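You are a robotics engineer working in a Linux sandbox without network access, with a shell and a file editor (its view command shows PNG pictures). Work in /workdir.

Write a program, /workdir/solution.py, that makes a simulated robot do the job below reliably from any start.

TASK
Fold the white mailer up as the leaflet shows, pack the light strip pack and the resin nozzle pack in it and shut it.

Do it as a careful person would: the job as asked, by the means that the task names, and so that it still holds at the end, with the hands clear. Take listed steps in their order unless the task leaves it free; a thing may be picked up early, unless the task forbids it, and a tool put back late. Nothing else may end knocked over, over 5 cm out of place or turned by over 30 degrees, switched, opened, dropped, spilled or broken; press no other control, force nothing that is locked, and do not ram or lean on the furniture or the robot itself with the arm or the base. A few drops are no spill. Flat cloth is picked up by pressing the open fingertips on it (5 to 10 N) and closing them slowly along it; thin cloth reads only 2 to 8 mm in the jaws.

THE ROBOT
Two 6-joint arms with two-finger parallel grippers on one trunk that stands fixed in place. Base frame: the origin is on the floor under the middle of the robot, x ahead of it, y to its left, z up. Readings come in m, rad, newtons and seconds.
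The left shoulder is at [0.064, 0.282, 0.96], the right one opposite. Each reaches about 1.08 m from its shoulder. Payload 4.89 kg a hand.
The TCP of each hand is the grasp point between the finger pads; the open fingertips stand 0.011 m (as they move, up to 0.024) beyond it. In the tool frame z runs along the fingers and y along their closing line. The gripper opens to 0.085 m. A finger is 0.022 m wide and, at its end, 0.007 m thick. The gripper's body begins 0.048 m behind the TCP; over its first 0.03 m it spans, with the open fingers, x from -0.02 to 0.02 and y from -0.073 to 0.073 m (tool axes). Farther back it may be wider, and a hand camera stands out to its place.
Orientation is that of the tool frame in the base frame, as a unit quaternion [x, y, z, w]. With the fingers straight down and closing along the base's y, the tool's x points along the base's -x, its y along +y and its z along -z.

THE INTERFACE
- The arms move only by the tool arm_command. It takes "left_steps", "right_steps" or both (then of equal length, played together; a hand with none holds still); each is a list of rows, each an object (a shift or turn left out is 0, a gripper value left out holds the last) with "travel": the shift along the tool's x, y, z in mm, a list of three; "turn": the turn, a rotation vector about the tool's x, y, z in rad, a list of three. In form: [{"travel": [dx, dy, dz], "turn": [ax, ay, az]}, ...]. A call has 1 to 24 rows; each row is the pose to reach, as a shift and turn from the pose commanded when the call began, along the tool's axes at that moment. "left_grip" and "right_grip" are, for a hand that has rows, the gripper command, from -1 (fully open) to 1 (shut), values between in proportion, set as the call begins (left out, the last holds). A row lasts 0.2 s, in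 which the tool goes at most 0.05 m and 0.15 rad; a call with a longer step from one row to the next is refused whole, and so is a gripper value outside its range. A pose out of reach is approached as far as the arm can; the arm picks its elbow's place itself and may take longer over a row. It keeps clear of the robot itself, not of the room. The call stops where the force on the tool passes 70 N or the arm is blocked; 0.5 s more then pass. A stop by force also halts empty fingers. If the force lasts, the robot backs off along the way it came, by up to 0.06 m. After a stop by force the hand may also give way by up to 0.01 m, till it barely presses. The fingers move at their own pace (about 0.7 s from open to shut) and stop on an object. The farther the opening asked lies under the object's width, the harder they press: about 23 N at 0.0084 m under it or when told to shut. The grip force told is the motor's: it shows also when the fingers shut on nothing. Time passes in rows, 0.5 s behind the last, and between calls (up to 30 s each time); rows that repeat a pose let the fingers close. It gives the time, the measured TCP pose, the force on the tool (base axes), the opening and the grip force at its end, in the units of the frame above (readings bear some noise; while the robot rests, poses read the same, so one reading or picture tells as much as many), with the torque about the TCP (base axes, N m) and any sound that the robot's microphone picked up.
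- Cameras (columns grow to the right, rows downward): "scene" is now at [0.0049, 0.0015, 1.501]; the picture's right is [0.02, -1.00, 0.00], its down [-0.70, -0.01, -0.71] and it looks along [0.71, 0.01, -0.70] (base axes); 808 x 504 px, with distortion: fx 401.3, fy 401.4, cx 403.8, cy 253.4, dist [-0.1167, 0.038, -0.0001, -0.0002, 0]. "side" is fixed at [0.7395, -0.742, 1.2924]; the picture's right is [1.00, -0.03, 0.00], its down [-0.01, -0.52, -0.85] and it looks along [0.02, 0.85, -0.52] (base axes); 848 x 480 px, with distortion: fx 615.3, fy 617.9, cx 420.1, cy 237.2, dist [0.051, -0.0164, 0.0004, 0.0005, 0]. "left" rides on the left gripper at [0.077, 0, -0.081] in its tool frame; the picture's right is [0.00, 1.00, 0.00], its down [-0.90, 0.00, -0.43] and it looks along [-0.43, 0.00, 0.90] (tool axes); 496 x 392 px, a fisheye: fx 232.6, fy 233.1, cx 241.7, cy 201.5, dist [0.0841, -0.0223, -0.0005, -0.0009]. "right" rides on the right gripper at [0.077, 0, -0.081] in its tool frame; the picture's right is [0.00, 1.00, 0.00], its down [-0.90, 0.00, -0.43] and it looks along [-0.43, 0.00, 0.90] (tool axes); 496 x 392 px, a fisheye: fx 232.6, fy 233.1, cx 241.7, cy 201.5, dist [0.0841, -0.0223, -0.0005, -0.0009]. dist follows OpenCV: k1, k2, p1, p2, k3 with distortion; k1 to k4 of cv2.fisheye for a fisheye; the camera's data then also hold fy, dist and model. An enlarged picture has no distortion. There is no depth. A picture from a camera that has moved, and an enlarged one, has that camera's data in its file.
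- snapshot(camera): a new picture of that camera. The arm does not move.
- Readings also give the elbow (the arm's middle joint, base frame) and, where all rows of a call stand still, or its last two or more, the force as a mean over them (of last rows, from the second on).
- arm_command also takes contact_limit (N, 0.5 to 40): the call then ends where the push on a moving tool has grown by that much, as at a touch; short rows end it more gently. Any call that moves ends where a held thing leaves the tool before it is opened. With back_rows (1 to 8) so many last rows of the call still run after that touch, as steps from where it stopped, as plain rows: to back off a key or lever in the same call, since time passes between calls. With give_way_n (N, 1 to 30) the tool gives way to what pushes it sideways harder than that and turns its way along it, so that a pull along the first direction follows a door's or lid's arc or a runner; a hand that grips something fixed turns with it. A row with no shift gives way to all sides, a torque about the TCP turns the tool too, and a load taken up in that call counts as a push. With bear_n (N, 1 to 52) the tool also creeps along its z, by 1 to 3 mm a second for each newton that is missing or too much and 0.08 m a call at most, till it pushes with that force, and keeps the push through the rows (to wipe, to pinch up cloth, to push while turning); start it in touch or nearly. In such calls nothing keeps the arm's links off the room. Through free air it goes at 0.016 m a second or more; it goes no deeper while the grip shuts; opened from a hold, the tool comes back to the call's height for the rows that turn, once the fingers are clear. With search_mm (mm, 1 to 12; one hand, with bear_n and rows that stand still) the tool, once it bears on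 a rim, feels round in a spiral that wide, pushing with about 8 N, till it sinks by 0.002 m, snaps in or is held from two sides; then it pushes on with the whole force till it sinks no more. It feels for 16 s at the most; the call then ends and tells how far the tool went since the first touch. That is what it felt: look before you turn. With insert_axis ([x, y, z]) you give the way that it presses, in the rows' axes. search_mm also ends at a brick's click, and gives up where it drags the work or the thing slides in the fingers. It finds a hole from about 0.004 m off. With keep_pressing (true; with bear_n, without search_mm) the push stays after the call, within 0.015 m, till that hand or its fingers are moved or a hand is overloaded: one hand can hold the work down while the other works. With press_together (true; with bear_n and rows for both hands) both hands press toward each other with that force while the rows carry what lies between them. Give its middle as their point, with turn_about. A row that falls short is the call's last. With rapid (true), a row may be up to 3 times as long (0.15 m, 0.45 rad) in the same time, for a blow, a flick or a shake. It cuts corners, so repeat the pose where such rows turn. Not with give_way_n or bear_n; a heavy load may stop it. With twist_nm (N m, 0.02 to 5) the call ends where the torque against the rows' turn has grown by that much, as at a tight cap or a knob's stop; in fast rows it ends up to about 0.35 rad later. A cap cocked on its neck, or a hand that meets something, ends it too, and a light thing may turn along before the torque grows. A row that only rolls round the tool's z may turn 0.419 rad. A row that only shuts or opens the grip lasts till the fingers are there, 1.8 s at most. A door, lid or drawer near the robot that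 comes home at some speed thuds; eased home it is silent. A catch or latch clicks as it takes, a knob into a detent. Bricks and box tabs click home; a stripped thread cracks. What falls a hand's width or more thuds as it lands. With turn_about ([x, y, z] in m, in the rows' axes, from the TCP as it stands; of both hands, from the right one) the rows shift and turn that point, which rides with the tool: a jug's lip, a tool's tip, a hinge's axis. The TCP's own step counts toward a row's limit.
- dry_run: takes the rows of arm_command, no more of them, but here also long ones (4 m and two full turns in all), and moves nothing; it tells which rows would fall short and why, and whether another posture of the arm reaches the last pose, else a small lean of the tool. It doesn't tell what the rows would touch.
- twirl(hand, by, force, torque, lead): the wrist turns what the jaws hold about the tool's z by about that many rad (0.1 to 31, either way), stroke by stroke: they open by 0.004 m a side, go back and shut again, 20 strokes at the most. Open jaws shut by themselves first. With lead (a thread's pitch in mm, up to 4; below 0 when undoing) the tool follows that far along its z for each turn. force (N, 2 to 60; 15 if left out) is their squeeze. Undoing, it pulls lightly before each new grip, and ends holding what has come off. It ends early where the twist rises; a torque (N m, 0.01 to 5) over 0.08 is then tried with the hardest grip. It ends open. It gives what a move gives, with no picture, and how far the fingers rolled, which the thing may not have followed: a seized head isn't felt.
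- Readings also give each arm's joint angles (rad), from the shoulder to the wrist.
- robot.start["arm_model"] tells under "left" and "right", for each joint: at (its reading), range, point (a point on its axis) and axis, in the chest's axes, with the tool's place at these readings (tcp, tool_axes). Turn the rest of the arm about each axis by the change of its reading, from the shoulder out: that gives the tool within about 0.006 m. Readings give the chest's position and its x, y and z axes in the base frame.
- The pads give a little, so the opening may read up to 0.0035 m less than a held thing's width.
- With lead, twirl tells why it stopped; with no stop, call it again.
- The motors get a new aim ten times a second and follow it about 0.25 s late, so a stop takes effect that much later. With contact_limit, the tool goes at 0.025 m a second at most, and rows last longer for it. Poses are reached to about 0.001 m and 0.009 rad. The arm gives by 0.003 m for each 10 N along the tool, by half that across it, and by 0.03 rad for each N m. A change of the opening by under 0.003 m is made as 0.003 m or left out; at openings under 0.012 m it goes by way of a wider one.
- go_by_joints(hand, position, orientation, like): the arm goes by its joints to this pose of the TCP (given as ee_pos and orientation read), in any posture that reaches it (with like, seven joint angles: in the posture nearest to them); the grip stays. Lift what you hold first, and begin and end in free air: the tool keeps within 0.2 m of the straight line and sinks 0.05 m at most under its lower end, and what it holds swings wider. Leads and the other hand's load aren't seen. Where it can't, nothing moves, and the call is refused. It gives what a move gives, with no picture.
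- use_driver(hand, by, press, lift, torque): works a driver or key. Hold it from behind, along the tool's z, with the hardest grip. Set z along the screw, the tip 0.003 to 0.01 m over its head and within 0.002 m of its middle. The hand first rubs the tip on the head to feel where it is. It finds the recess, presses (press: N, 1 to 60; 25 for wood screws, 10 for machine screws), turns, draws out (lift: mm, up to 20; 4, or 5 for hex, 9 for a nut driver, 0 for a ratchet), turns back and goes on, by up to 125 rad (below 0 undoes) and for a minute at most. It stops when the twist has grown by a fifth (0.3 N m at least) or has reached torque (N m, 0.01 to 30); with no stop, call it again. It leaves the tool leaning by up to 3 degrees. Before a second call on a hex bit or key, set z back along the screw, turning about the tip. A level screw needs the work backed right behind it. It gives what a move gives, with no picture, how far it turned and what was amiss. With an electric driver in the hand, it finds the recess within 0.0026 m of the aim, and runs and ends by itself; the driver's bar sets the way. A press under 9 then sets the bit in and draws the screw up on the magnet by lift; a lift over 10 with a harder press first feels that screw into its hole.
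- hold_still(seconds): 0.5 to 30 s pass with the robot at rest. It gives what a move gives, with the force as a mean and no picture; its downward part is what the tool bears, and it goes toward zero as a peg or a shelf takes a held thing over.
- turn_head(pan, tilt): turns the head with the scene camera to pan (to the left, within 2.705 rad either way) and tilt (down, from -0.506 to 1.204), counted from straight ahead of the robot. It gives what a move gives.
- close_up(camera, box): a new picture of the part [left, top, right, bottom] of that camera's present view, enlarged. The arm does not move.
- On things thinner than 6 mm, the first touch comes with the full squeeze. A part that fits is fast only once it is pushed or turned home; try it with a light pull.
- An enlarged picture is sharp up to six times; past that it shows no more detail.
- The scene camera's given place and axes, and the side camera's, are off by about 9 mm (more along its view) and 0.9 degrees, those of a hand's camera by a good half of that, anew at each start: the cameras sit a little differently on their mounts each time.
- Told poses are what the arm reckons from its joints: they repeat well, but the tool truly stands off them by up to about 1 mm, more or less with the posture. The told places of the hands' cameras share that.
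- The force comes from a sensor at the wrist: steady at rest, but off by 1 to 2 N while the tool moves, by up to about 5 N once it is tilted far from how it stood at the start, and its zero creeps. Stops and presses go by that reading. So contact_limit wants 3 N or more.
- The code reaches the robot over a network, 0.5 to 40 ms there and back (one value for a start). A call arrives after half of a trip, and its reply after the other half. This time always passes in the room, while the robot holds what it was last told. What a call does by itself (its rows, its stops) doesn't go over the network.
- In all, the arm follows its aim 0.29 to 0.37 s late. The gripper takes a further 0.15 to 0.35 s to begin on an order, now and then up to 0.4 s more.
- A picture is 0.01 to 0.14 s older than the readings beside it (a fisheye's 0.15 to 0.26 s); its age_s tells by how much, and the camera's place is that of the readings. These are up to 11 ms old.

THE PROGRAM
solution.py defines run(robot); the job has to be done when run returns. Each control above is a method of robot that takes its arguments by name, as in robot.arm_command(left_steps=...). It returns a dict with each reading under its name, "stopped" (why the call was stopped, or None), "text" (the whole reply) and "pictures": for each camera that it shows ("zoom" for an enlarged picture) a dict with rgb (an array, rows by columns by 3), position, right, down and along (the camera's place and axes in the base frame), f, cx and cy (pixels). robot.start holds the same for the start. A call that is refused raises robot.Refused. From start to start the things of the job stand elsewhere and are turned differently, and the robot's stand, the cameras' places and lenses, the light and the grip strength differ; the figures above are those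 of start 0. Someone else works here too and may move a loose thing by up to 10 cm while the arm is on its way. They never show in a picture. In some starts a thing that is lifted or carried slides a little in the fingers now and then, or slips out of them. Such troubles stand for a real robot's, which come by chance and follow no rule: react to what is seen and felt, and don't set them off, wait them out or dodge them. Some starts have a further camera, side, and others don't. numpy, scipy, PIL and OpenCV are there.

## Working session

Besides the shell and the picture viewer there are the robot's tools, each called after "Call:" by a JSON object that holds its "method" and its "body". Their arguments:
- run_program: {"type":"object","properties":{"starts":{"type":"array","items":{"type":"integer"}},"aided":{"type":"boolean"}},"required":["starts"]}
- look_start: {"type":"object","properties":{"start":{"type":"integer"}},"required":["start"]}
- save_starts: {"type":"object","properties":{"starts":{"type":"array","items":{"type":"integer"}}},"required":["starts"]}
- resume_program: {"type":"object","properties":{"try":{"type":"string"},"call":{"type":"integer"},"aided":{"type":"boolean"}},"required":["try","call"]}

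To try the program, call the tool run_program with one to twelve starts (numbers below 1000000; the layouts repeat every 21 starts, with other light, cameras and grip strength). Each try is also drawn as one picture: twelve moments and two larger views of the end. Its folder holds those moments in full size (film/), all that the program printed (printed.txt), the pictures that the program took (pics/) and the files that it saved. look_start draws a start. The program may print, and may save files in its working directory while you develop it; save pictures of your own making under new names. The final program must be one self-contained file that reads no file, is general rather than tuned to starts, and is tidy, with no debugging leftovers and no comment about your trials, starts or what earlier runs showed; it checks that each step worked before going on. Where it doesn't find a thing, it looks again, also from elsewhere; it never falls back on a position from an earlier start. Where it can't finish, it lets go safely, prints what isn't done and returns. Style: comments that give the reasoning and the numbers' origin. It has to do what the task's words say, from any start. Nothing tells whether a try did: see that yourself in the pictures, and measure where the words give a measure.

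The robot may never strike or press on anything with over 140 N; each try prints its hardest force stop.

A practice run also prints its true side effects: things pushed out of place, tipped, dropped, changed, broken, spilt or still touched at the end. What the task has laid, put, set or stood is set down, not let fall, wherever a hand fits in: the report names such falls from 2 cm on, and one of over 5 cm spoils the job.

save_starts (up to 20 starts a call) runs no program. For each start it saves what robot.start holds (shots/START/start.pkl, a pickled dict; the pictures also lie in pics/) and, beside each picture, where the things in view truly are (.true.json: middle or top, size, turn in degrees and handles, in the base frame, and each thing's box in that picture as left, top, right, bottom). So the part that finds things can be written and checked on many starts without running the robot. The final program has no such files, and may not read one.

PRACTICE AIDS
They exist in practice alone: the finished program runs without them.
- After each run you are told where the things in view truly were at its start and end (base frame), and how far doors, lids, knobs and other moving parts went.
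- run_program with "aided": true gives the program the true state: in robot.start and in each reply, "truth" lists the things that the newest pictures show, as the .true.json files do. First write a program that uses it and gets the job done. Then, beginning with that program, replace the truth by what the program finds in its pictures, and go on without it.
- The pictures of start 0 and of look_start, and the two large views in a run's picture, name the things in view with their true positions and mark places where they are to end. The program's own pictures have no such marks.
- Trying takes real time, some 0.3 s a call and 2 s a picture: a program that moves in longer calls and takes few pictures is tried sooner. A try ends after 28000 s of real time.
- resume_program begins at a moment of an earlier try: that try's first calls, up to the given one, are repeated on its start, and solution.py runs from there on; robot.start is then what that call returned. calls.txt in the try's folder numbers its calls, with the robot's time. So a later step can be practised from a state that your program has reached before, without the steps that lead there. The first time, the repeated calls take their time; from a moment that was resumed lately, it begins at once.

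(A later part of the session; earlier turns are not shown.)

Call:
{"method": "run_program", "body": {"starts": [348,349,350,351,352,353,354,355,357,358,359,360]}}

```text
start 348: the program ran to its end; ended at 1193 s after 525 calls; force stops 0; side effects: none; picture: runs/119_start348/film.png
truly, at the start (base frame, m): white mailer middle [0.75, 0.025, 0.731], turned -122.0 degrees; light strip pack middle [0.703, -0.235, 0.738], turned -23.0 degrees; white mailer inside top [0.753, 0.023, 0.733], turned -122.0 degrees; resin nozzle pack middle [0.916, -0.33, 0.738], turned 77.0 degrees; water bottle cap middle [0.36, -0.7, 1.051], turned 180.0 degrees; water bottle middle [0.36, -0.7, 0.976], turned 180.0 degrees; rinsing glass middle [0.36, -0.84, 0.938], turned 180.0 degrees; white mailer front wall middle [0.68, 0.07, 0.731], turned to 0.0 degrees (shut 90.0, open 0.0); white mailer right front ear middle [0.623, -0.023, 0.731], turned to -0.0 degrees (shut 90.0, open 0.0); white mailer left front ear middle [0.738, 0.161, 0.731], turned to -0.0 degrees (shut 90.0, open 0.0); paint drawer middle [0.32, -0.757, 0.698], slid to 0.0 (shut 0.0, open 0.33); white mailer right outer wall middle [0.687, -0.074, 0.731], turned to -0.0 degrees (shut 90.0, open 0.0); white mailer right wall top middle [0.67, -0.102, 0.731], turned to 0.0 degrees (shut 90.0, open 0.0); yellow paint jar middle [0.28, -0.71, 0.69], turned -105.0 degrees; white mailer left outer wall middle [0.813, 0.125, 0.731], turned to -0.0 degrees (shut 90.0, open 0.0); white mailer right inner wall middle [0.652, -0.13, 0.731], turned to 0.0 degrees (shut 90.0, open 0.0)
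truly, at the end (base frame, m): white mailer middle [0.664, 0.046, 0.731], turned -89.0 degrees; light strip pack middle [0.666, -0.001, 0.741], turned 1.0 degrees; white mailer inside top [0.668, 0.046, 0.733], turned -89.0 degrees; resin nozzle pack middle [0.666, 0.066, 0.741], turned 2.0 degrees; water bottle middle [0.36, -0.7, 0.976], turned 180.0 degrees; rinsing glass middle [0.36, -0.84, 0.938], turned 180.0 degrees; white paint jar middle [0.48, -0.71, 0.69], turned -105.0 degrees; blue polish bottle middle [0.67, 0.725, 0.767], turned -90.0 degrees; paint drawer middle [0.32, -0.757, 0.698], slid to 0.0 (shut 0.0, open 0.33); duster middle [0.836, 0.465, 0.746], its own corners [[0.791, 0.57, 0.733], [0.886, 0.509, 0.733], [0.779, 0.371, 0.733], [0.861, 0.462, 0.747]], 27% lying open
truly, parts that move: white mailer front wall turns from 90 (shut) to 0 (open) degrees: 0 at the start, 0 to 142.8 on the way, 89.4 at the end; white mailer right front ear turns from 90 (shut) to 0 (open) degrees: -0 at the start, -18.2 to 144.6 on the way, 89.5 at the end; white mailer left front ear turns from 90 (shut) to 0 (open) degrees: -0 at the start, -18.2 to 149.5 on the way, 89.5 at the end; paint drawer slides from 0 (shut) to 330 (open) mm: 0 at the start, 0 to 0 on the way, 0 at the end; white mailer right outer wall turns from 90 (shut) to 0 (open) degrees: -0 at the start, -0 to 90.4 on the way, 89.5 at the end; white mailer right wall top turns from 90 (shut) to 0 (open) degrees: 0 at the start, -0.1 to 99.4 on the way, 89.6 at the end; white mailer left outer wall turns from 90 (shut) to 0 (open) degrees: -0 at the start, -0 to 91.5 on the way, 89.5 at the end; white mailer right inner wall turns from 90 (shut) to 0 (open) degrees: 0 at the start, 0 to 109.5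 on the way, 89.7 at the end
While trying to pack the resin nozzle pack: the resin nozzle pack is not where it was.
The mailer is folded, packed and shut.

start 349: the program ran to its end; ended at 1169 s after 536 calls; force stops 0; side effects: none; picture: runs/119_start349/film.png
truly, at the start (base frame, m): white mailer middle [0.785, -0.01, 0.731], turned 9.0 degrees; light strip pack middle [0.705, -0.225, 0.738], turned 163.0 degrees; white mailer inside top [0.785, -0.006, 0.733], turned 9.0 degrees; resin nozzle pack middle [0.882, -0.208, 0.738], turned -29.0 degrees; white mailer left lid wing middle [0.663, 0.139, 0.731], turned to 0.0 degrees (shut 90.0, open 0.0); white mailer tuck flap middle [0.748, 0.231, 0.731], turned to -0.0 degrees (shut 90.0, open 0.0); white mailer left back ear middle [0.665, 0.055, 0.731], turned to 0.0 degrees (shut 90.0, open 0.0); white mailer lid middle [0.76, 0.154, 0.731], turned to -0.0 degrees (shut 90.0, open 0.0); water bottle middle [0.36, -0.7, 0.976], turned -180.0 degrees; white mailer back wall middle [0.773, 0.073, 0.731], turned to -0.0 degrees (shut 90.0, open 0.0); white mailer left wall top middle [0.636, -0.033, 0.731], turned to -0.0 degrees (shut 90.0, open 0.0); white mailer left inner wall middle [0.604, -0.038, 0.731], turned to -0.0 degrees (shut 90.0, open 0.0); white mailer left outer wall middle [0.669, -0.028, 0.731], turned to -0.0 degrees (shut 90.0, open 0.0); white mailer left front ear middle [0.69, -0.107, 0.731], turned to -0.0 degrees (shut 90.0, open 0.0); white mailer right lid wing middle [0.857, 0.169, 0.731], turned to 0.0 degrees (shut 90.0, open 0.0); white paint jar middle [0.48, -0.71, 0.69], turned -105.0 degrees
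truly, at the end (base frame, m): white mailer middle [0.667, 0.048, 0.731], turned -89.0 degrees; light strip pack middle [0.67, 0.003, 0.741], turned -179.0 degrees; white mailer inside top [0.671, 0.048, 0.733], turned -89.0 degrees; resin nozzle pack middle [0.667, 0.069, 0.741], turned 2.0 degrees; water bottle middle [0.36, -0.7, 0.976], turned -180.0 degrees; rinsing glass middle [0.36, -0.84, 0.938], turned -180.0 degrees; blue polish bottle middle [0.67, 0.725, 0.767], turned -90.0 degrees; white paint jar middle [0.48, -0.71, 0.69], turned -105.0 degrees; paint drawer middle [0.32, -0.757, 0.698], slid to 0.0 (shut 0.0, open 0.33); duster middle [0.836, 0.466, 0.746], its own corners [[0.791, 0.57, 0.733], [0.886, 0.51, 0.733], [0.779, 0.372, 0.733], [0.861, 0.462, 0.747]], 27% lying open
truly, parts that move: white mailer left lid wing turns from 90 (shut) to 0 (open) degrees: 0 at the start, 0 to 152.9 on the way, 91.1 at the end; white mailer tuck flap turns from 90 (shut) to 0 (open) degrees: -0 at the start, -0 to 112.4 on the way, 88 at the end; white mailer left back ear turns from 90 (shut) to 0 (open) degrees: 0 at the start, -14 to 146.5 on the way, 89.5 at the end; white mailer lid turns from 90 (shut) to 0 (open) degrees: -0 at the start, -25 to 91.5 on the way, 91.5 at the end; white mailer back wall turns from 90 (shut) to 0 (open) degrees: -0 at the start, -0 to 142.8 on the way, 91 at the end; white mailer left wall top turns from 90 (shut) to 0 (open) degrees: -0 at the start, -0.2 to 87.1 on the way, 85.7 at the end; white mailer left inner wall turns from 90 (shut) to 0 (open) degrees: -0 at the start, -0 to 117.3 on the way, 93.6 at the end; white mailer left outer wall turns from 90 (shut) to 0 (open) degrees: -0 at the start, -0 to 91.8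 on the way, 89.5 at the end
The mailer is folded, packed and shut.

start 350: the program ran to its end; ended at 1185 s after 521 calls; force stops 0; side effects: none; picture: runs/119_start350/film.png
truly, at the start (base frame, m): white mailer middle [0.788, -0.057, 0.731], turned 22.0 degrees; light strip pack middle [0.859, -0.238, 0.738], turned -141.0 degrees; white mailer inside top [0.787, -0.053, 0.733], turned 22.0 degrees; resin nozzle pack middle [0.98, -0.257, 0.738], turned 90.0 degrees; white mailer tuck flap middle [0.698, 0.169, 0.731], turned to -0.0 degrees (shut 90.0, open 0.0); white mailer left lid wing middle [0.635, 0.061, 0.731], turned to 0.0 degrees (shut 90.0, open 0.0); white mailer lid middle [0.727, 0.097, 0.731], turned to -0.0 degrees (shut 90.0, open 0.0); white mailer left back ear middle [0.657, -0.021, 0.731], turned to 0.0 degrees (shut 90.0, open 0.0); white mailer back wall middle [0.757, 0.021, 0.731], turned to -0.0 degrees (shut 90.0, open 0.0); white mailer right lid wing middle [0.818, 0.134, 0.731], turned to 0.0 degrees (shut 90.0, open 0.0); water bottle middle [0.41, -0.75, 0.976], turned 180.0 degrees; white mailer right back ear middle [0.859, 0.06, 0.731], turned to 0.0 degrees (shut 90.0, open 0.0); white mailer left outer wall middle [0.679, -0.101, 0.731], turned to -0.0 degrees (shut 90.0, open 0.0); white mailer left wall top middle [0.648, -0.113, 0.731], turned to -0.0 degrees (shut 90.0, open 0.0); white mailer left inner wall middle [0.618, -0.125, 0.731], turned to -0.0 degrees (shut 90.0, open 0.0); white mailer left front ear middle [0.718, -0.173, 0.731], turned to -0.0 degrees (shut 90.0, open 0.0)
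truly, at the end (base frame, m): white mailer middle [0.717, -0.002, 0.731], turned -91.0 degrees; light strip pack middle [0.719, -0.048, 0.741], turned 178.0 degrees; white mailer inside top [0.721, -0.002, 0.733], turned -91.0 degrees; resin nozzle pack middle [0.719, 0.018, 0.741], turned -1.0 degrees; water bottle middle [0.41, -0.75, 0.976], turned 180.0 degrees; blue polish bottle middle [0.72, 0.675, 0.767], turned -90.0 degrees; white paint jar cap middle [0.53, -0.76, 0.707], turned -105.0 degrees; blue paint jar cap middle [0.43, -0.78, 0.707], turned -105.0 degrees; yellow paint jar cap middle [0.33, -0.76, 0.707], turned -105.0 degrees; paint drawer middle [0.37, -0.807, 0.698], slid to 0.0 (shut 0.0, open 0.33)
truly, parts that move: white mailer tuck flap turns from 90 (shut) to 0 (open) degrees: -0 at the start, -0 to 114 on the way, 88 at the end; white mailer left lid wing turns from 90 (shut) to 0 (open) degrees: 0 at the start, 0 to 152.8 on the way, 91.2 at the end; white mailer lid turns from 90 (shut) to 0 (open) degrees: -0 at the start, -24.9 to 91.5 on the way, 91.5 at the end; white mailer left back ear turns from 90 (shut) to 0 (open) degrees: 0 at the start, -14.1 to 146.7 on the way, 89.5 at the end; white mailer back wall turns from 90 (shut) to 0 (open) degrees: -0 at the start, -0 to 142.9 on the way, 91 at the end; white mailer right lid wing turns from 90 (shut) to 0 (open) degrees: 0 at the start, 0 to 154.6 on the way, 92.3 at the end; white mailer right back ear turns from 90 (shut) to 0 (open) degrees: 0 at the start, -14.1 to 145.8 on the way, 89.5 at the end; white mailer left outer wall turns from 90 (shut) to 0 (open) degrees: -0 at the start, -0 to 91.4 on the way, 89.5 at the end
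The mailer is folded, packed and shut.

start 351: the program ran to its end; ended at 1088 s after 468 calls; force stops 0; side effects: none; picture: runs/119_start351/film.png
truly, at the start (base frame, m): white mailer middle [0.712, -0.062, 0.731], turned -89.0 degrees; light strip pack middle [0.804, -0.347, 0.738], turned -162.0 degrees; white mailer inside top [0.716, -0.061, 0.733], turned -89.0 degrees; resin nozzle pack middle [0.934, -0.288, 0.738], turned 143.0 degrees; white mailer left front ear middle [0.628, 0.045, 0.731], turned to -0.0 degrees (shut 90.0, open 0.0); white mailer left inner wall middle [0.708, 0.122, 0.731], turned to 0.0 degrees (shut 90.0, open 0.0); white mailer left wall top middle [0.709, 0.089, 0.731], turned to 0.0 degrees (shut 90.0, open 0.0); white mailer left outer wall middle [0.709, 0.056, 0.731], turned to -0.0 degrees (shut 90.0, open 0.0); white mailer front wall middle [0.629, -0.064, 0.731], turned to 0.0 degrees (shut 90.0, open 0.0); white mailer right inner wall middle [0.717, -0.245, 0.731], turned to 0.0 degrees (shut 90.0, open 0.0); white mailer right wall top middle [0.716, -0.212, 0.731], turned to 0.0 degrees (shut 90.0, open 0.0); white mailer left back ear middle [0.792, 0.049, 0.731], turned to 0.0 degrees (shut 90.0, open 0.0); white mailer right front ear middle [0.633, -0.172, 0.731], turned to -0.0 degrees (shut 90.0, open 0.0); white mailer right outer wall middle [0.715, -0.179, 0.731], turned to -0.0 degrees (shut 90.0, open 0.0); white mailer back wall middle [0.796, -0.059, 0.731], turned to -0.0 degrees (shut 90.0, open 0.0); water bottle middle [0.36, -0.75, 0.976], turned -180.0 degrees
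truly, at the end (base frame, m): white mailer middle [0.665, -0.007, 0.731], turned -87.0 degrees; light strip pack middle [0.673, -0.054, 0.741], turned -177.0 degrees; white mailer inside top [0.669, -0.007, 0.733], turned -87.0 degrees; resin nozzle pack middle [0.664, 0.013, 0.741], turned -176.0 degrees; water bottle middle [0.36, -0.75, 0.976], turned -180.0 degrees; blue polish bottle middle [0.67, 0.675, 0.767], turned -90.0 degrees; rinsing glass middle [0.36, -0.89, 0.938], turned -180.0 degrees; paint drawer middle [0.32, -0.807, 0.698], slid to 0.0 (shut 0.0, open 0.33); duster middle [0.836, 0.416, 0.746], its own corners [[0.791, 0.52, 0.733], [0.886, 0.46, 0.733], [0.779, 0.322, 0.733], [0.861, 0.412, 0.747]], 27% lying open
truly, parts that move: white mailer left front ear turns from 90 (shut) to 0 (open) degrees: -0 at the start, -17.9 to 148.9 on the way, 89.5 at the end; white mailer left inner wall turns from 90 (shut) to 0 (open) degrees: 0 at the start, 0 to 114.9 on the way, 93.2 at the end; white mailer left wall top turns from 90 (shut) to 0 (open) degrees: 0 at the start, -0.3 to 87.5 on the way, 86 at the end; white mailer left outer wall turns from 90 (shut) to 0 (open) degrees: -0 at the start, -0 to 92 on the way, 89.5 at the end; white mailer front wall turns from 90 (shut) to 0 (open) degrees: 0 at the start, 0 to 142.7 on the way, 89.4 at the end; white mailer right inner wall turns from 90 (shut) to 0 (open) degrees: 0 at the start, 0 to 107.8 on the way, 89 at the end; white mailer right wall top turns from 90 (shut) to 0 (open) degrees: 0 at the start, -0.1 to 99.6 on the way, 90.3 at the end; white mailer left back ear turns from 90 (shut) to 0 (open) degrees: 0 at the start, -14.8 to 145.9 on the way, 89.5 at the end
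The mailer is folded, packed and shut.

start 352: the program ran to its end; ended at 1062 s after 454 calls; force stops 0; side effects: none; picture: runs/119_start352/film.png
truly, at the start (base frame, m): white mailer middle [0.758, 0.005, 0.731], turned -81.0 degrees; light strip pack middle [0.686, -0.293, 0.738], turned 96.0 degrees; white mailer inside top [0.762, 0.006, 0.733], turned -81.0 degrees; resin nozzle pack middle [0.797, -0.3, 0.738], turned -63.0 degrees; white mailer left front ear middle [0.66, 0.099, 0.731], turned to -0.0 degrees (shut 90.0, open 0.0); white mailer left wall top middle [0.734, 0.154, 0.731], turned to 0.0 degrees (shut 90.0, open 0.0); white mailer left outer wall middle [0.739, 0.122, 0.731], turned to -0.0 degrees (shut 90.0, open 0.0); white mailer left inner wall middle [0.729, 0.186, 0.731], turned to 0.0 degrees (shut 90.0, open 0.0); white mailer front wall middle [0.676, -0.008, 0.731], turned to 0.0 degrees (shut 90.0, open 0.0); white mailer left back ear middle [0.822, 0.125, 0.731], turned to 0.0 degrees (shut 90.0, open 0.0); white mailer back wall middle [0.841, 0.018, 0.731], turned to -0.0 degrees (shut 90.0, open 0.0); white mailer left lid wing middle [0.906, 0.129, 0.731], turned to 0.0 degrees (shut 90.0, open 0.0); white mailer right front ear middle [0.694, -0.115, 0.731], turned to -0.0 degrees (shut 90.0, open 0.0); white mailer right outer wall middle [0.777, -0.111, 0.731], turned to -0.0 degrees (shut 90.0, open 0.0); white mailer lid middle [0.922, 0.031, 0.731], turned to -0.0 degrees (shut 90.0, open 0.0); white mailer right back ear middle [0.857, -0.089, 0.731], turned to 0.0 degrees (shut 90.0, open 0.0)
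truly, at the end (base frame, m): white mailer middle [0.663, 0.046, 0.731], turned -89.0 degrees; light strip pack middle [0.658, 0.0, 0.741], turned 1.0 degrees; white mailer inside top [0.667, 0.046, 0.733], turned -89.0 degrees; resin nozzle pack middle [0.665, 0.067, 0.741], turned 2.0 degrees; water bottle middle [0.36, -0.7, 0.976], turned -180.0 degrees; rinsing glass middle [0.36, -0.84, 0.938], turned -180.0 degrees; blue polish bottle middle [0.67, 0.725, 0.767], turned -90.0 degrees; white paint jar middle [0.48, -0.71, 0.69], turned -105.0 degrees; paint drawer middle [0.32, -0.757, 0.698], slid to 0.0 (shut 0.0, open 0.33); duster middle [0.836, 0.466, 0.746], its own corners [[0.791, 0.57, 0.733], [0.886, 0.51, 0.733], [0.779, 0.372, 0.733], [0.861, 0.462, 0.747]], 27% lying open
truly, parts that move: white mailer left front ear turns from 90 (shut) to 0 (open) degrees: -0 at the start, -16.8 to 150.5 on the way, 89.5 at the end; white mailer left wall top turns from 90 (shut) to 0 (open) degrees: 0 at the start, -0.3 to 90 on the way, 88.6 at the end; white mailer left outer wall turns from 90 (shut) to 0 (open) degrees: -0 at the start, -0 to 92 on the way, 89.5 at the end; white mailer left inner wall turns from 90 (shut) to 0 (open) degrees: 0 at the start, 0 to 117.2 on the way, 90.7 at the end; white mailer front wall turns from 90 (shut) to 0 (open) degrees: 0 at the start, 0 to 142.3 on the way, 89.4 at the end; white mailer left back ear turns from 90 (shut) to 0 (open) degrees: 0 at the start, -15.7 to 144.1 on the way, 89.5 at the end; white mailer back wall turns from 90 (shut) to 0 (open) degrees: -0 at the start, -0 to 143.4 on the way, 91 at the end; white mailer left lid wing turns from 90 (shut) to 0 (open) degrees: 0 at the start, 0 to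 150.3 on the way, 89.5 at the end
The mailer is folded, packed and shut.

start 353: the program ran to its end; ended at 1156 s after 519 calls; force stops 0; side effects: none; picture: runs/119_start353/film.png
truly, at the start (base frame, m): white mailer middle [0.707, 0.073, 0.732], turned -97.0 degrees; light strip pack middle [0.676, -0.297, 0.738], turned 178.0 degrees; white mailer inside top [0.711, 0.072, 0.733], turned -97.0 degrees; resin nozzle pack middle [0.865, -0.172, 0.738], turned 127.0 degrees; white mailer left front ear middle [0.638, 0.19, 0.732], turned to -0.0 degrees (shut 90.0, open 0.0); white mailer front wall middle [0.624, 0.082, 0.732], turned to -0.0 degrees (shut 90.0, open 0.0); white mailer left outer wall middle [0.72, 0.19, 0.732], turned to 0.9 degrees (shut 90.0, open 0.0); white mailer left wall top middle [0.724, 0.223, 0.732], turned to 0.1 degrees (shut 90.0, open 0.0); white mailer left inner wall middle [0.728, 0.255, 0.733], turned to 0.1 degrees (shut 90.0, open 0.0); white mailer right front ear middle [0.613, -0.026, 0.732], turned to 0.0 degrees (shut 90.0, open 0.0); white mailer left back ear middle [0.801, 0.171, 0.731], turned to 0.0 degrees (shut 90.0, open 0.0); white mailer right inner wall middle [0.686, -0.109, 0.732], turned to 0.0 degrees (shut 90.0, open 0.0); white mailer back wall middle [0.79, 0.063, 0.731], turned to 0.0 degrees (shut 90.0, open 0.0); white mailer right outer wall middle [0.693, -0.044, 0.732], turned to 0.0 degrees (shut 90.0, open 0.0); white mailer right wall top middle [0.69, -0.077, 0.732], turned to -0.0 degrees (shut 90.0, open 0.0); water bottle middle [0.36, -0.7, 0.976], turned 180.0 degrees
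truly, at the end (base frame, m): white mailer middle [0.667, 0.047, 0.731], turned -89.0 degrees; light strip pack middle [0.669, 0.001, 0.741], turned -179.0 degrees; white mailer inside top [0.671, 0.047, 0.733], turned -89.0 degrees; resin nozzle pack middle [0.666, 0.066, 0.741], turned -178.0 degrees; water bottle middle [0.36, -0.7, 0.976], turned 180.0 degrees; rinsing glass middle [0.36, -0.84, 0.938], turned 180.0 degrees; blue polish bottle middle [0.67, 0.725, 0.767], turned -90.0 degrees; white paint jar middle [0.48, -0.71, 0.69], turned -105.0 degrees; paint drawer middle [0.32, -0.757, 0.698], slid to 0.0 (shut 0.0, open 0.33); duster middle [0.836, 0.465, 0.746], its own corners [[0.791, 0.57, 0.733], [0.886, 0.509, 0.733], [0.779, 0.371, 0.733], [0.861, 0.462, 0.747]], 27% lying open
truly, parts that move: white mailer left front ear turns from 90 (shut) to 0 (open) degrees: -0 at the start, -19.8 to 145.5 on the way, 89.5 at the end; white mailer front wall turns from 90 (shut) to 0 (open) degrees: -0 at the start, -0 to 143.4 on the way, 89.4 at the end; white mailer left outer wall turns from 90 (shut) to 0 (open) degrees: 0.9 at the start, -0 to 92.2 on the way, 89.5 at the end; white mailer left wall top turns from 90 (shut) to 0 (open) degrees: 0.1 at the start, -0.2 to 87.5 on the way, 86.1 at the end; white mailer left inner wall turns from 90 (shut) to 0 (open) degrees: 0.1 at the start, -0 to 119 on the way, 93.2 at the end; white mailer right front ear turns from 90 (shut) to 0 (open) degrees: 0 at the start, -19.8 to 145.2 on the way, 89.5 at the end; white mailer left back ear turns from 90 (shut) to 0 (open) degrees: 0 at the start, -14.6 to 149.2 on the way, 89.5 at the end; white mailer right inner wall turns from 90 (shut) to 0 (open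) degrees: 0 at the start, 0 to 109 on the way, 90.9 at the end
The mailer is folded, packed and shut.

start 354: the program ran to its end; ended at 1130 s after 512 calls; force stops 1, the hardest at 70 N; side effects: none; picture: runs/119_start354/film.png
truly, at the start (base frame, m): white mailer middle [0.736, -0.046, 0.731], turned -88.0 degrees; light strip pack middle [0.85, -0.219, 0.738], turned 156.0 degrees; white mailer inside top [0.74, -0.046, 0.733], turned -88.0 degrees; resin nozzle pack middle [0.882, -0.323, 0.738], turned 65.0 degrees; white mailer left front ear middle [0.649, 0.059, 0.731], turned to -0.0 degrees (shut 90.0, open 0.0); white mailer left wall top middle [0.73, 0.104, 0.731], turned to 0.0 degrees (shut 90.0, open 0.0); white mailer left inner wall middle [0.728, 0.137, 0.731], turned to 0.0 degrees (shut 90.0, open 0.0); white mailer front wall middle [0.652, -0.05, 0.731], turned to 0.0 degrees (shut 90.0, open 0.0); white mailer left outer wall middle [0.731, 0.072, 0.731], turned to -0.0 degrees (shut 90.0, open 0.0); white mailer left back ear middle [0.813, 0.065, 0.731], turned to 0.0 degrees (shut 90.0, open 0.0); white mailer right front ear middle [0.658, -0.158, 0.731], turned to -0.0 degrees (shut 90.0, open 0.0); white mailer back wall middle [0.819, -0.043, 0.731], turned to -0.0 degrees (shut 90.0, open 0.0); water bottle middle [0.36, -0.75, 0.976], turned 180.0 degrees; white mailer right outer wall middle [0.74, -0.164, 0.731], turned to -0.0 degrees (shut 90.0, open 0.0); white mailer left lid wing middle [0.898, 0.059, 0.731], turned to 0.0 degrees (shut 90.0, open 0.0); white mailer right inner wall middle [0.743, -0.229, 0.731], turned to 0.0 degrees (shut 90.0, open 0.0)
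truly, at the end (base frame, m): white mailer middle [0.664, -0.006, 0.731], turned -89.0 degrees; light strip pack middle [0.664, -0.053, 0.741], turned -179.0 degrees; white mailer inside top [0.668, -0.006, 0.733], turned -89.0 degrees; resin nozzle pack middle [0.662, 0.012, 0.741], turned 2.0 degrees; water bottle middle [0.36, -0.75, 0.976], turned 180.0 degrees; blue polish bottle middle [0.67, 0.675, 0.767], turned -90.0 degrees; white paint jar cap middle [0.48, -0.76, 0.707], turned -105.0 degrees; rinsing glass middle [0.36, -0.89, 0.938], turned 180.0 degrees; blue paint jar cap middle [0.38, -0.78, 0.707], turned -105.0 degrees; yellow paint jar cap middle [0.28, -0.76, 0.707], turned -105.0 degrees; paint drawer middle [0.32, -0.807, 0.698], slid to 0.0 (shut 0.0, open 0.33); duster middle [0.836, 0.415, 0.746], its own corners [[0.791, 0.52, 0.733], [0.886, 0.459, 0.733], [0.779, 0.321, 0.733], [0.861, 0.412, 0.747]], 27% lying open
truly, parts that move: white mailer left front ear turns from 90 (shut) to 0 (open) degrees: -0 at the start, -17.4 to 149.8 on the way, 89.5 at the end; white mailer left wall top turns from 90 (shut) to 0 (open) degrees: 0 at the start, -0.2 to 88 on the way, 86.6 at the end; white mailer left inner wall turns from 90 (shut) to 0 (open) degrees: 0 at the start, 0 to 119.4 on the way, 92.7 at the end; white mailer front wall turns from 90 (shut) to 0 (open) degrees: 0 at the start, 0 to 142.5 on the way, 89.4 at the end; white mailer left outer wall turns from 90 (shut) to 0 (open) degrees: -0 at the start, -0 to 92.3 on the way, 89.5 at the end; white mailer left back ear turns from 90 (shut) to 0 (open) degrees: 0 at the start, -16.3 to 145.8 on the way, 89.5 at the end; white mailer right front ear turns from 90 (shut) to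 0 (open) degrees: -0 at the start, -17.4 to 146.6 on the way, 89.5 at the end; white mailer back wall turns from 90 (shut) to 0 (open) degrees: -0 at the start, -0 to 143.5 on the way, 91 at the end
While trying to fold the front and back walls: a hand was stopped (stopped in row 8 (right hand): the force on the tool passed its limit at 70 N (the readings are from after the stop); the commanded pose is now the measured one).
The mailer is folded, packed and shut.

start 355: the program ran to its end; ended at 1032 s after 455 calls; force stops 0; side effects: none; picture: runs/119_start355/film.png
truly, at the start (base frame, m): white mailer middle [0.713, -0.119, 0.731], turned -95.0 degrees; light strip pack middle [0.823, -0.401, 0.738], turned -132.0 degrees; white mailer inside top [0.717, -0.119, 0.733], turned -95.0 degrees; resin nozzle pack middle [0.955, -0.394, 0.738], turned -32.0 degrees; white mailer left front ear middle [0.641, -0.003, 0.731], turned to -0.0 degrees (shut 90.0, open 0.0); white mailer left inner wall middle [0.729, 0.064, 0.731], turned to 0.0 degrees (shut 90.0, open 0.0); white mailer left wall top middle [0.727, 0.032, 0.731], turned to 0.0 degrees (shut 90.0, open 0.0); white mailer left outer wall middle [0.724, -0.001, 0.731], turned to -0.0 degrees (shut 90.0, open 0.0); white mailer front wall middle [0.631, -0.111, 0.731], turned to 0.0 degrees (shut 90.0, open 0.0); white mailer left back ear middle [0.805, -0.018, 0.731], turned to 0.0 degrees (shut 90.0, open 0.0); water bottle middle [0.36, -0.8, 0.976], turned -180.0 degrees; white mailer back wall middle [0.797, -0.126, 0.731], turned to -0.0 degrees (shut 90.0, open 0.0); white mailer right inner wall middle [0.697, -0.301, 0.731], turned to 0.0 degrees (shut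 90.0, open 0.0); white mailer left lid wing middle [0.887, -0.035, 0.731], turned to 0.0 degrees (shut 90.0, open 0.0); white mailer right front ear middle [0.622, -0.22, 0.731], turned to -0.0 degrees (shut 90.0, open 0.0); white mailer right wall top middle [0.7, -0.269, 0.731], turned to 0.0 degrees (shut 90.0, open 0.0)
truly, at the end (base frame, m): white mailer middle [0.662, -0.054, 0.731], turned -91.0 degrees; light strip pack middle [0.669, -0.101, 0.741], turned 178.0 degrees; white mailer inside top [0.666, -0.054, 0.733], turned -91.0 degrees; resin nozzle pack middle [0.667, -0.033, 0.741], turned -2.0 degrees; water bottle middle [0.36, -0.8, 0.976], turned -180.0 degrees; blue polish bottle middle [0.67, 0.625, 0.767], turned -90.0 degrees
truly, parts that move: white mailer left front ear turns from 90 (shut) to 0 (open) degrees: -0 at the start, -18.3 to 148.7 on the way, 89.5 at the end; white mailer left inner wall turns from 90 (shut) to 0 (open) degrees: 0 at the start, 0 to 115.2 on the way, 92.5 at the end; white mailer left wall top turns from 90 (shut) to 0 (open) degrees: 0 at the start, -0.2 to 88.2 on the way, 86.8 at the end; white mailer left outer wall turns from 90 (shut) to 0 (open) degrees: -0 at the start, -0 to 91.8 on the way, 89.5 at the end; white mailer front wall turns from 90 (shut) to 0 (open) degrees: 0 at the start, 0 to 142.9 on the way, 89.4 at the end; white mailer left back ear turns from 90 (shut) to 0 (open) degrees: 0 at the start, -16.6 to 148.5 on the way, 89.5 at the end; white mailer back wall turns from 90 (shut) to 0 (open) degrees: -0 at the start, -0 to 143.6 on the way, 91 at the end; white mailer right inner wall turns from 90 (shut) to 0 (open) degrees: 0 at the start, 0 to 109.3 on the way, 88.1 at the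 end
The mailer is folded, packed and shut.

start 357: the program ran to its end; ended at 1120 s after 497 calls; force stops 0; side effects: none; picture: runs/119_start357/film.png
truly, at the start (base frame, m): white mailer middle [0.756, 0.07, 0.731], turned -129.0 degrees; light strip pack middle [0.754, -0.207, 0.738], turned -160.0 degrees; white mailer inside top [0.759, 0.067, 0.733], turned -129.0 degrees; resin nozzle pack middle [0.916, -0.22, 0.738], turned -143.0 degrees; white mailer front wall middle [0.691, 0.122, 0.731], turned to 0.0 degrees (shut 90.0, open 0.0); white mailer right front ear middle [0.624, 0.036, 0.731], turned to -0.0 degrees (shut 90.0, open 0.0); white mailer left front ear middle [0.759, 0.206, 0.731], turned to -0.0 degrees (shut 90.0, open 0.0); white mailer right inner wall middle [0.642, -0.073, 0.731], turned to 0.0 degrees (shut 90.0, open 0.0); white mailer right outer wall middle [0.683, -0.022, 0.731], turned to -0.0 degrees (shut 90.0, open 0.0); white mailer left outer wall middle [0.83, 0.162, 0.731], turned to -0.0 degrees (shut 90.0, open 0.0); water bottle middle [0.36, -0.7, 0.976], turned -180.0 degrees; white mailer right wall top middle [0.662, -0.048, 0.731], turned to 0.0 degrees (shut 90.0, open 0.0); white mailer left wall top middle [0.85, 0.188, 0.731], turned to 0.0 degrees (shut 90.0, open 0.0); white mailer left inner wall middle [0.87, 0.213, 0.731], turned to 0.0 degrees (shut 90.0, open 0.0); white mailer right back ear middle [0.753, -0.066, 0.731], turned to 0.0 degrees (shut 90.0, open 0.0); white mailer right lid wing middle [0.824, -0.111, 0.731], turned to 0.0 degrees (shut 90.0, open 0.0)
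truly, at the end (base frame, m): white mailer middle [0.663, 0.043, 0.731], turned -89.0 degrees; light strip pack middle [0.666, -0.003, 0.741], turned -179.0 degrees; white mailer inside top [0.667, 0.043, 0.733], turned -89.0 degrees; resin nozzle pack middle [0.666, 0.062, 0.741], turned -178.0 degrees; water bottle middle [0.36, -0.7, 0.976], turned -180.0 degrees; rinsing glass middle [0.36, -0.84, 0.938], turned -180.0 degrees; blue polish bottle middle [0.67, 0.725, 0.767], turned -90.0 degrees; white paint jar middle [0.48, -0.71, 0.69], turned -105.0 degrees; paint drawer middle [0.32, -0.757, 0.698], slid to 0.0 (shut 0.0, open 0.33); duster middle [0.836, 0.466, 0.746], its own corners [[0.791, 0.57, 0.733], [0.886, 0.51, 0.733], [0.779, 0.372, 0.733], [0.861, 0.462, 0.747]], 27% lying open
truly, parts that move: white mailer front wall turns from 90 (shut) to 0 (open) degrees: 0 at the start, 0 to 142.5 on the way, 89.4 at the end; white mailer right front ear turns from 90 (shut) to 0 (open) degrees: -0 at the start, -17.4 to 143.4 on the way, 89.5 at the end; white mailer left front ear turns from 90 (shut) to 0 (open) degrees: -0 at the start, -17.4 to 152.1 on the way, 89.5 at the end; white mailer right inner wall turns from 90 (shut) to 0 (open) degrees: 0 at the start, 0 to 109.3 on the way, 89 at the end; white mailer right outer wall turns from 90 (shut) to 0 (open) degrees: -0 at the start, -0 to 90.4 on the way, 89.5 at the end; white mailer left outer wall turns from 90 (shut) to 0 (open) degrees: -0 at the start, -0 to 92.2 on the way, 89.5 at the end; white mailer right wall top turns from 90 (shut) to 0 (open) degrees: 0 at the start, -0.1 to 99.6 on the way, 90.3 at the end; white mailer left wall top turns from 90 (shut) to 0 (open) degrees: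 0 at the start, -0.3 to 92.4 on the way, 91 at the end
The mailer is folded, packed and shut.

start 358: the program ran to its end; ended at 1073 s after 470 calls; force stops 0; side effects: none; picture: runs/119_start358/film.png
truly, at the start (base frame, m): white mailer middle [0.734, -0.133, 0.731], turned -78.0 degrees; light strip pack middle [0.812, -0.469, 0.738], turned 142.0 degrees; white mailer inside top [0.738, -0.132, 0.733], turned -78.0 degrees; resin nozzle pack middle [0.942, -0.374, 0.738], turned -49.0 degrees; white mailer left front ear middle [0.631, -0.044, 0.731], turned to -0.0 degrees (shut 90.0, open 0.0); white mailer left inner wall middle [0.696, 0.046, 0.731], turned to 0.0 degrees (shut 90.0, open 0.0); white mailer left wall top middle [0.703, 0.015, 0.731], turned to 0.0 degrees (shut 90.0, open 0.0); white mailer right front ear middle [0.677, -0.256, 0.731], turned to -0.0 degrees (shut 90.0, open 0.0); white mailer left outer wall middle [0.709, -0.018, 0.731], turned to -0.0 degrees (shut 90.0, open 0.0); white mailer front wall middle [0.653, -0.15, 0.731], turned to -0.0 degrees (shut 90.0, open 0.0); white mailer right inner wall middle [0.773, -0.312, 0.731], turned to 0.0 degrees (shut 90.0, open 0.0); white mailer left back ear middle [0.792, -0.009, 0.731], turned to 0.0 degrees (shut 90.0, open 0.0); white mailer right wall top middle [0.766, -0.28, 0.731], turned to 0.0 degrees (shut 90.0, open 0.0); white mailer right outer wall middle [0.759, -0.248, 0.731], turned to -0.0 degrees (shut 90.0, open 0.0); white mailer back wall middle [0.816, -0.115, 0.731], turned to -0.0 degrees (shut 90.0, open 0.0); white mailer left lid wing middle [0.876, -0.001, 0.731], turned to 0.0 degrees (shut 90.0, open 0.0)
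truly, at the end (base frame, m): white mailer middle [0.713, -0.109, 0.731], turned -90.0 degrees; light strip pack middle [0.713, -0.156, 0.741], turned 179.0 degrees; white mailer inside top [0.717, -0.109, 0.733], turned -90.0 degrees; resin nozzle pack middle [0.715, -0.09, 0.741], turned 0.0 degrees; water bottle middle [0.41, -0.85, 0.976], turned -180.0 degrees; blue polish bottle middle [0.72, 0.575, 0.767], turned -90.0 degrees; white paint jar cap middle [0.53, -0.86, 0.707], turned -105.0 degrees; white paint jar middle [0.53, -0.86, 0.69], turned -105.0 degrees
truly, parts that move: white mailer left front ear turns from 90 (shut) to 0 (open) degrees: -0 at the start, -20.2 to 148.8 on the way, 89.5 at the end; white mailer left inner wall turns from 90 (shut) to 0 (open) degrees: 0 at the start, 0 to 115.2 on the way, 92.4 at the end; white mailer left wall top turns from 90 (shut) to 0 (open) degrees: 0 at the start, -0.2 to 88.3 on the way, 86.9 at the end; white mailer right front ear turns from 90 (shut) to 0 (open) degrees: -0 at the start, -20.2 to 146.8 on the way, 89.5 at the end; white mailer left outer wall turns from 90 (shut) to 0 (open) degrees: -0 at the start, -0 to 91.8 on the way, 89.5 at the end; white mailer front wall turns from 90 (shut) to 0 (open) degrees: -0 at the start, -0 to 143.6 on the way, 89.4 at the end; white mailer right inner wall turns from 90 (shut) to 0 (open) degrees: 0 at the start, 0 to 109.7 on the way, 89.6 at the end; white mailer left back ear turns from 90 (shut) to 0 (open) degrees: 0 at the start, -16.8 to 145.7 on the way, 89.5 at the end
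The mailer is folded, packed and shut.

start 359: the program ran to its end; ended at 1077 s after 464 calls; force stops 0; side effects: none; picture: runs/119_start359/film.png
truly, at the start (base frame, m): white mailer middle [0.776, -0.029, 0.731], turned -122.0 degrees; light strip pack middle [0.639, -0.374, 0.738], turned -86.0 degrees; white mailer inside top [0.779, -0.031, 0.733], turned -122.0 degrees; resin nozzle pack middle [0.87, -0.323, 0.738], turned 178.0 degrees; white mailer right inner wall middle [0.679, -0.184, 0.731], turned to 0.0 degrees (shut 90.0, open 0.0); white mailer right wall top middle [0.696, -0.157, 0.731], turned to 0.0 degrees (shut 90.0, open 0.0); white mailer front wall middle [0.705, 0.015, 0.731], turned to 0.0 degrees (shut 90.0, open 0.0); white mailer right outer wall middle [0.714, -0.129, 0.731], turned to -0.0 degrees (shut 90.0, open 0.0); white mailer left front ear middle [0.764, 0.107, 0.731], turned to -0.0 degrees (shut 90.0, open 0.0); white mailer right front ear middle [0.649, -0.077, 0.731], turned to -0.0 degrees (shut 90.0, open 0.0); white mailer right back ear middle [0.788, -0.164, 0.731], turned to 0.0 degrees (shut 90.0, open 0.0); white mailer right lid wing middle [0.865, -0.2, 0.731], turned to 0.0 degrees (shut 90.0, open 0.0); white mailer left outer wall middle [0.839, 0.071, 0.731], turned to -0.0 degrees (shut 90.0, open 0.0); white mailer left wall top middle [0.856, 0.099, 0.731], turned to 0.0 degrees (shut 90.0, open 0.0)
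truly, at the end (base frame, m): white mailer middle [0.662, -0.005, 0.731], turned -87.0 degrees; light strip pack middle [0.664, -0.05, 0.741], turned 3.0 degrees; white mailer inside top [0.666, -0.004, 0.733], turned -87.0 degrees; resin nozzle pack middle [0.659, 0.015, 0.741], turned -177.0 degrees; water bottle middle [0.36, -0.75, 0.976], turned -180.0 degrees; blue polish bottle middle [0.67, 0.675, 0.767], turned -90.0 degrees; white paint jar middle [0.48, -0.76, 0.69], turned -105.0 degrees; rinsing glass middle [0.36, -0.89, 0.938], turned -180.0 degrees; paint drawer middle [0.32, -0.807, 0.698], slid to 0.0 (shut 0.0, open 0.33); duster middle [0.836, 0.416, 0.746], its own corners [[0.791, 0.52, 0.733], [0.886, 0.46, 0.733], [0.779, 0.322, 0.733], [0.861, 0.412, 0.747]], 27% lying open
truly, parts that move: white mailer right inner wall turns from 90 (shut) to 0 (open) degrees: 0 at the start, 0 to 104.1 on the way, 88 at the end; white mailer right wall top turns from 90 (shut) to 0 (open) degrees: 0 at the start, -0.1 to 99.6 on the way, 91.3 at the end; white mailer front wall turns from 90 (shut) to 0 (open) degrees: 0 at the start, 0 to 142.6 on the way, 89.4 at the end; white mailer right outer wall turns from 90 (shut) to 0 (open) degrees: -0 at the start, -0 to 90.4 on the way, 89.5 at the end; white mailer left front ear turns from 90 (shut) to 0 (open) degrees: -0 at the start, -17.5 to 149.6 on the way, 89.5 at the end; white mailer right front ear turns from 90 (shut) to 0 (open) degrees: -0 at the start, -17.5 to 145.1 on the way, 89.5 at the end; white mailer right back ear turns from 90 (shut) to 0 (open) degrees: 0 at the start, -17.1 to 146.1 on the way, 89.5 at the end; white mailer right lid wing turns from 90 (shut) to 0 (open) degrees: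 0 at the start, 0 to 155 on the way, 92.5 at the end
The mailer is folded, packed and shut.

start 360: the program ran to its end; ended at 1095 s after 490 calls; force stops 0; side effects: none; picture: runs/119_start360/film.png
truly, at the start (base frame, m): white mailer middle [0.763, -0.078, 0.731], turned -68.0 degrees; light strip pack middle [0.959, -0.217, 0.738], turned -127.0 degrees; white mailer inside top [0.767, -0.077, 0.733], turned -68.0 degrees; resin nozzle pack middle [0.934, -0.359, 0.738], turned 127.0 degrees; white mailer right front ear middle [0.727, -0.209, 0.731], turned to -0.0 degrees (shut 90.0, open 0.0); white mailer front wall middle [0.686, -0.109, 0.731], turned to 0.0 degrees (shut 90.0, open 0.0); white mailer right inner wall middle [0.831, -0.249, 0.731], turned to 0.0 degrees (shut 90.0, open 0.0); white mailer right wall top middle [0.819, -0.219, 0.731], turned to 0.0 degrees (shut 90.0, open 0.0); white mailer right outer wall middle [0.807, -0.188, 0.731], turned to -0.0 degrees (shut 90.0, open 0.0); white mailer left inner wall middle [0.696, 0.092, 0.731], turned to 0.0 degrees (shut 90.0, open 0.0); white mailer left wall top middle [0.708, 0.062, 0.731], turned to 0.0 degrees (shut 90.0, open 0.0); white mailer left front ear middle [0.647, -0.007, 0.731], turned to -0.0 degrees (shut 90.0, open 0.0); white mailer left outer wall middle [0.72, 0.032, 0.731], turned to -0.0 degrees (shut 90.0, open 0.0); white mailer right back ear middle [0.88, -0.149, 0.731], turned to 0.0 degrees (shut 90.0, open 0.0); white mailer left back ear middle [0.8, 0.053, 0.731], turned to 0.0 degrees (shut 90.0, open 0.0); white mailer back wall middle [0.841, -0.048, 0.731], turned to -0.0 degrees (shut 90.0, open 0.0)
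truly, at the end (base frame, m): white mailer middle [0.715, -0.003, 0.731], turned -90.0 degrees; light strip pack middle [0.716, -0.048, 0.741], turned 179.0 degrees; white mailer inside top [0.719, -0.003, 0.733], turned -90.0 degrees; resin nozzle pack middle [0.717, 0.017, 0.741], turned -180.0 degrees; water bottle middle [0.41, -0.75, 0.976], turned 180.0 degrees; blue polish bottle middle [0.72, 0.675, 0.767], turned -90.0 degrees; white paint jar cap middle [0.53, -0.76, 0.707], turned -105.0 degrees; blue paint jar cap middle [0.43, -0.78, 0.707], turned -105.0 degrees; yellow paint jar cap middle [0.33, -0.76, 0.707], turned -105.0 degrees; paint drawer middle [0.37, -0.807, 0.698], slid to 0.0 (shut 0.0, open 0.33)
truly, parts that move: white mailer right front ear turns from 90 (shut) to 0 (open) degrees: -0 at the start, -16.1 to 146 on the way, 89.5 at the end; white mailer front wall turns from 90 (shut) to 0 (open) degrees: 0 at the start, 0 to 142.1 on the way, 89.4 at the end; white mailer right inner wall turns from 90 (shut) to 0 (open) degrees: 0 at the start, 0 to 104 on the way, 87.5 at the end; white mailer right wall top turns from 90 (shut) to 0 (open) degrees: 0 at the start, -0.2 to 99.4 on the way, 91.8 at the end; white mailer right outer wall turns from 90 (shut) to 0 (open) degrees: -0 at the start, -0 to 90.4 on the way, 89.5 at the end; white mailer left inner wall turns from 90 (shut) to 0 (open) degrees: 0 at the start, 0 to 110.7 on the way, 90.7 at the end; white mailer left wall top turns from 90 (shut) to 0 (open) degrees: 0 at the start, -0.2 to 89.9 on the way, 88.6 at the end; white mailer left front ear turns from 90 (shut) to 0 (open) degrees: -0 at the start, -16.1 to 149.4 on the way, 89.5 at the end
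The mailer is folded, packed and shut.
```

```bash
cd /workdir; ls runs/119_start348 runs/119_start348/film; ls runs/119_start348/pics | tail -5; cat dev/sheet.py; python3 -c "
from PIL import Image
print(Image.open('runs/119_start348/film.png').size)"
```

```text
runs/119_start348:
calls.txt
film
film.png
pics
printed.txt
solution.py

runs/119_start348/film:
00_0s.png
01_28s.png
02_70s.png
03_110s.png
04_163s.png
05_272s.png
06_392s.png
07_615s.png
08_721s.png
09_847s.png
10_1046s.png
11_1193s.png
562_zoom.png
581_zoom.json
581_zoom.png
582_zoom.json
582_zoom.png
import sys,cv2,numpy as np
out=sys.argv[1]; cols=int(sys.argv[2]); w=int(sys.argv[3]); ims=[]
for f in sys.argv[4:]:
    im=cv2.imread(f); im=cv2.resize(im,(w,int(im.shape[0]*w/im.shape[1])),interpolation=cv2.INTER_AREA); cv2.putText(im,f.split('/')[-1][:-4],(4,14),0,0.45,(0,255,255),1); ims.append(im)
h=max(i.shape[0] for i in ims); ims=[np.pad(i,((0,h-i.shape[0]),(0,0),(0,0))) for i in ims]
while len(ims)%cols: ims.append(np.zeros_like(ims[0]))
cv2.imwrite(out,np.vstack([np.hstack(ims[i:i+cols]) for i in range(0,len(ims),cols)]))
(1280, 1000)
```

```bash
cd /workdir; python3 - <<'E'
import glob,cv2,numpy as np,os
ims=[]
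for d in sorted(glob.glob('runs/119_start*')):
    f=sorted(glob.glob(d+'/pics/*_zoom.png'))[-1]
    im=cv2.imread(f); im=cv2.resize(im,(420,int(im.shape[0]*420/im.shape[1])),interpolation=cv2.INTER_AREA)
    cv2.putText(im,d[-3:],(4,18),0,0.6,(0,255,255),2); ims.append(im)
h=max(i.shape[0] for i in ims); ims=[np.pad(i,((0,h-i.shape[0]),(0,0),(0,0))) for i in ims]
cv2.imwrite('/tmp/end119.png',np.vstack([np.hstack(ims[i:i+4]) for i in range(0,12,4)]))
E
```

```text
(no output)
```

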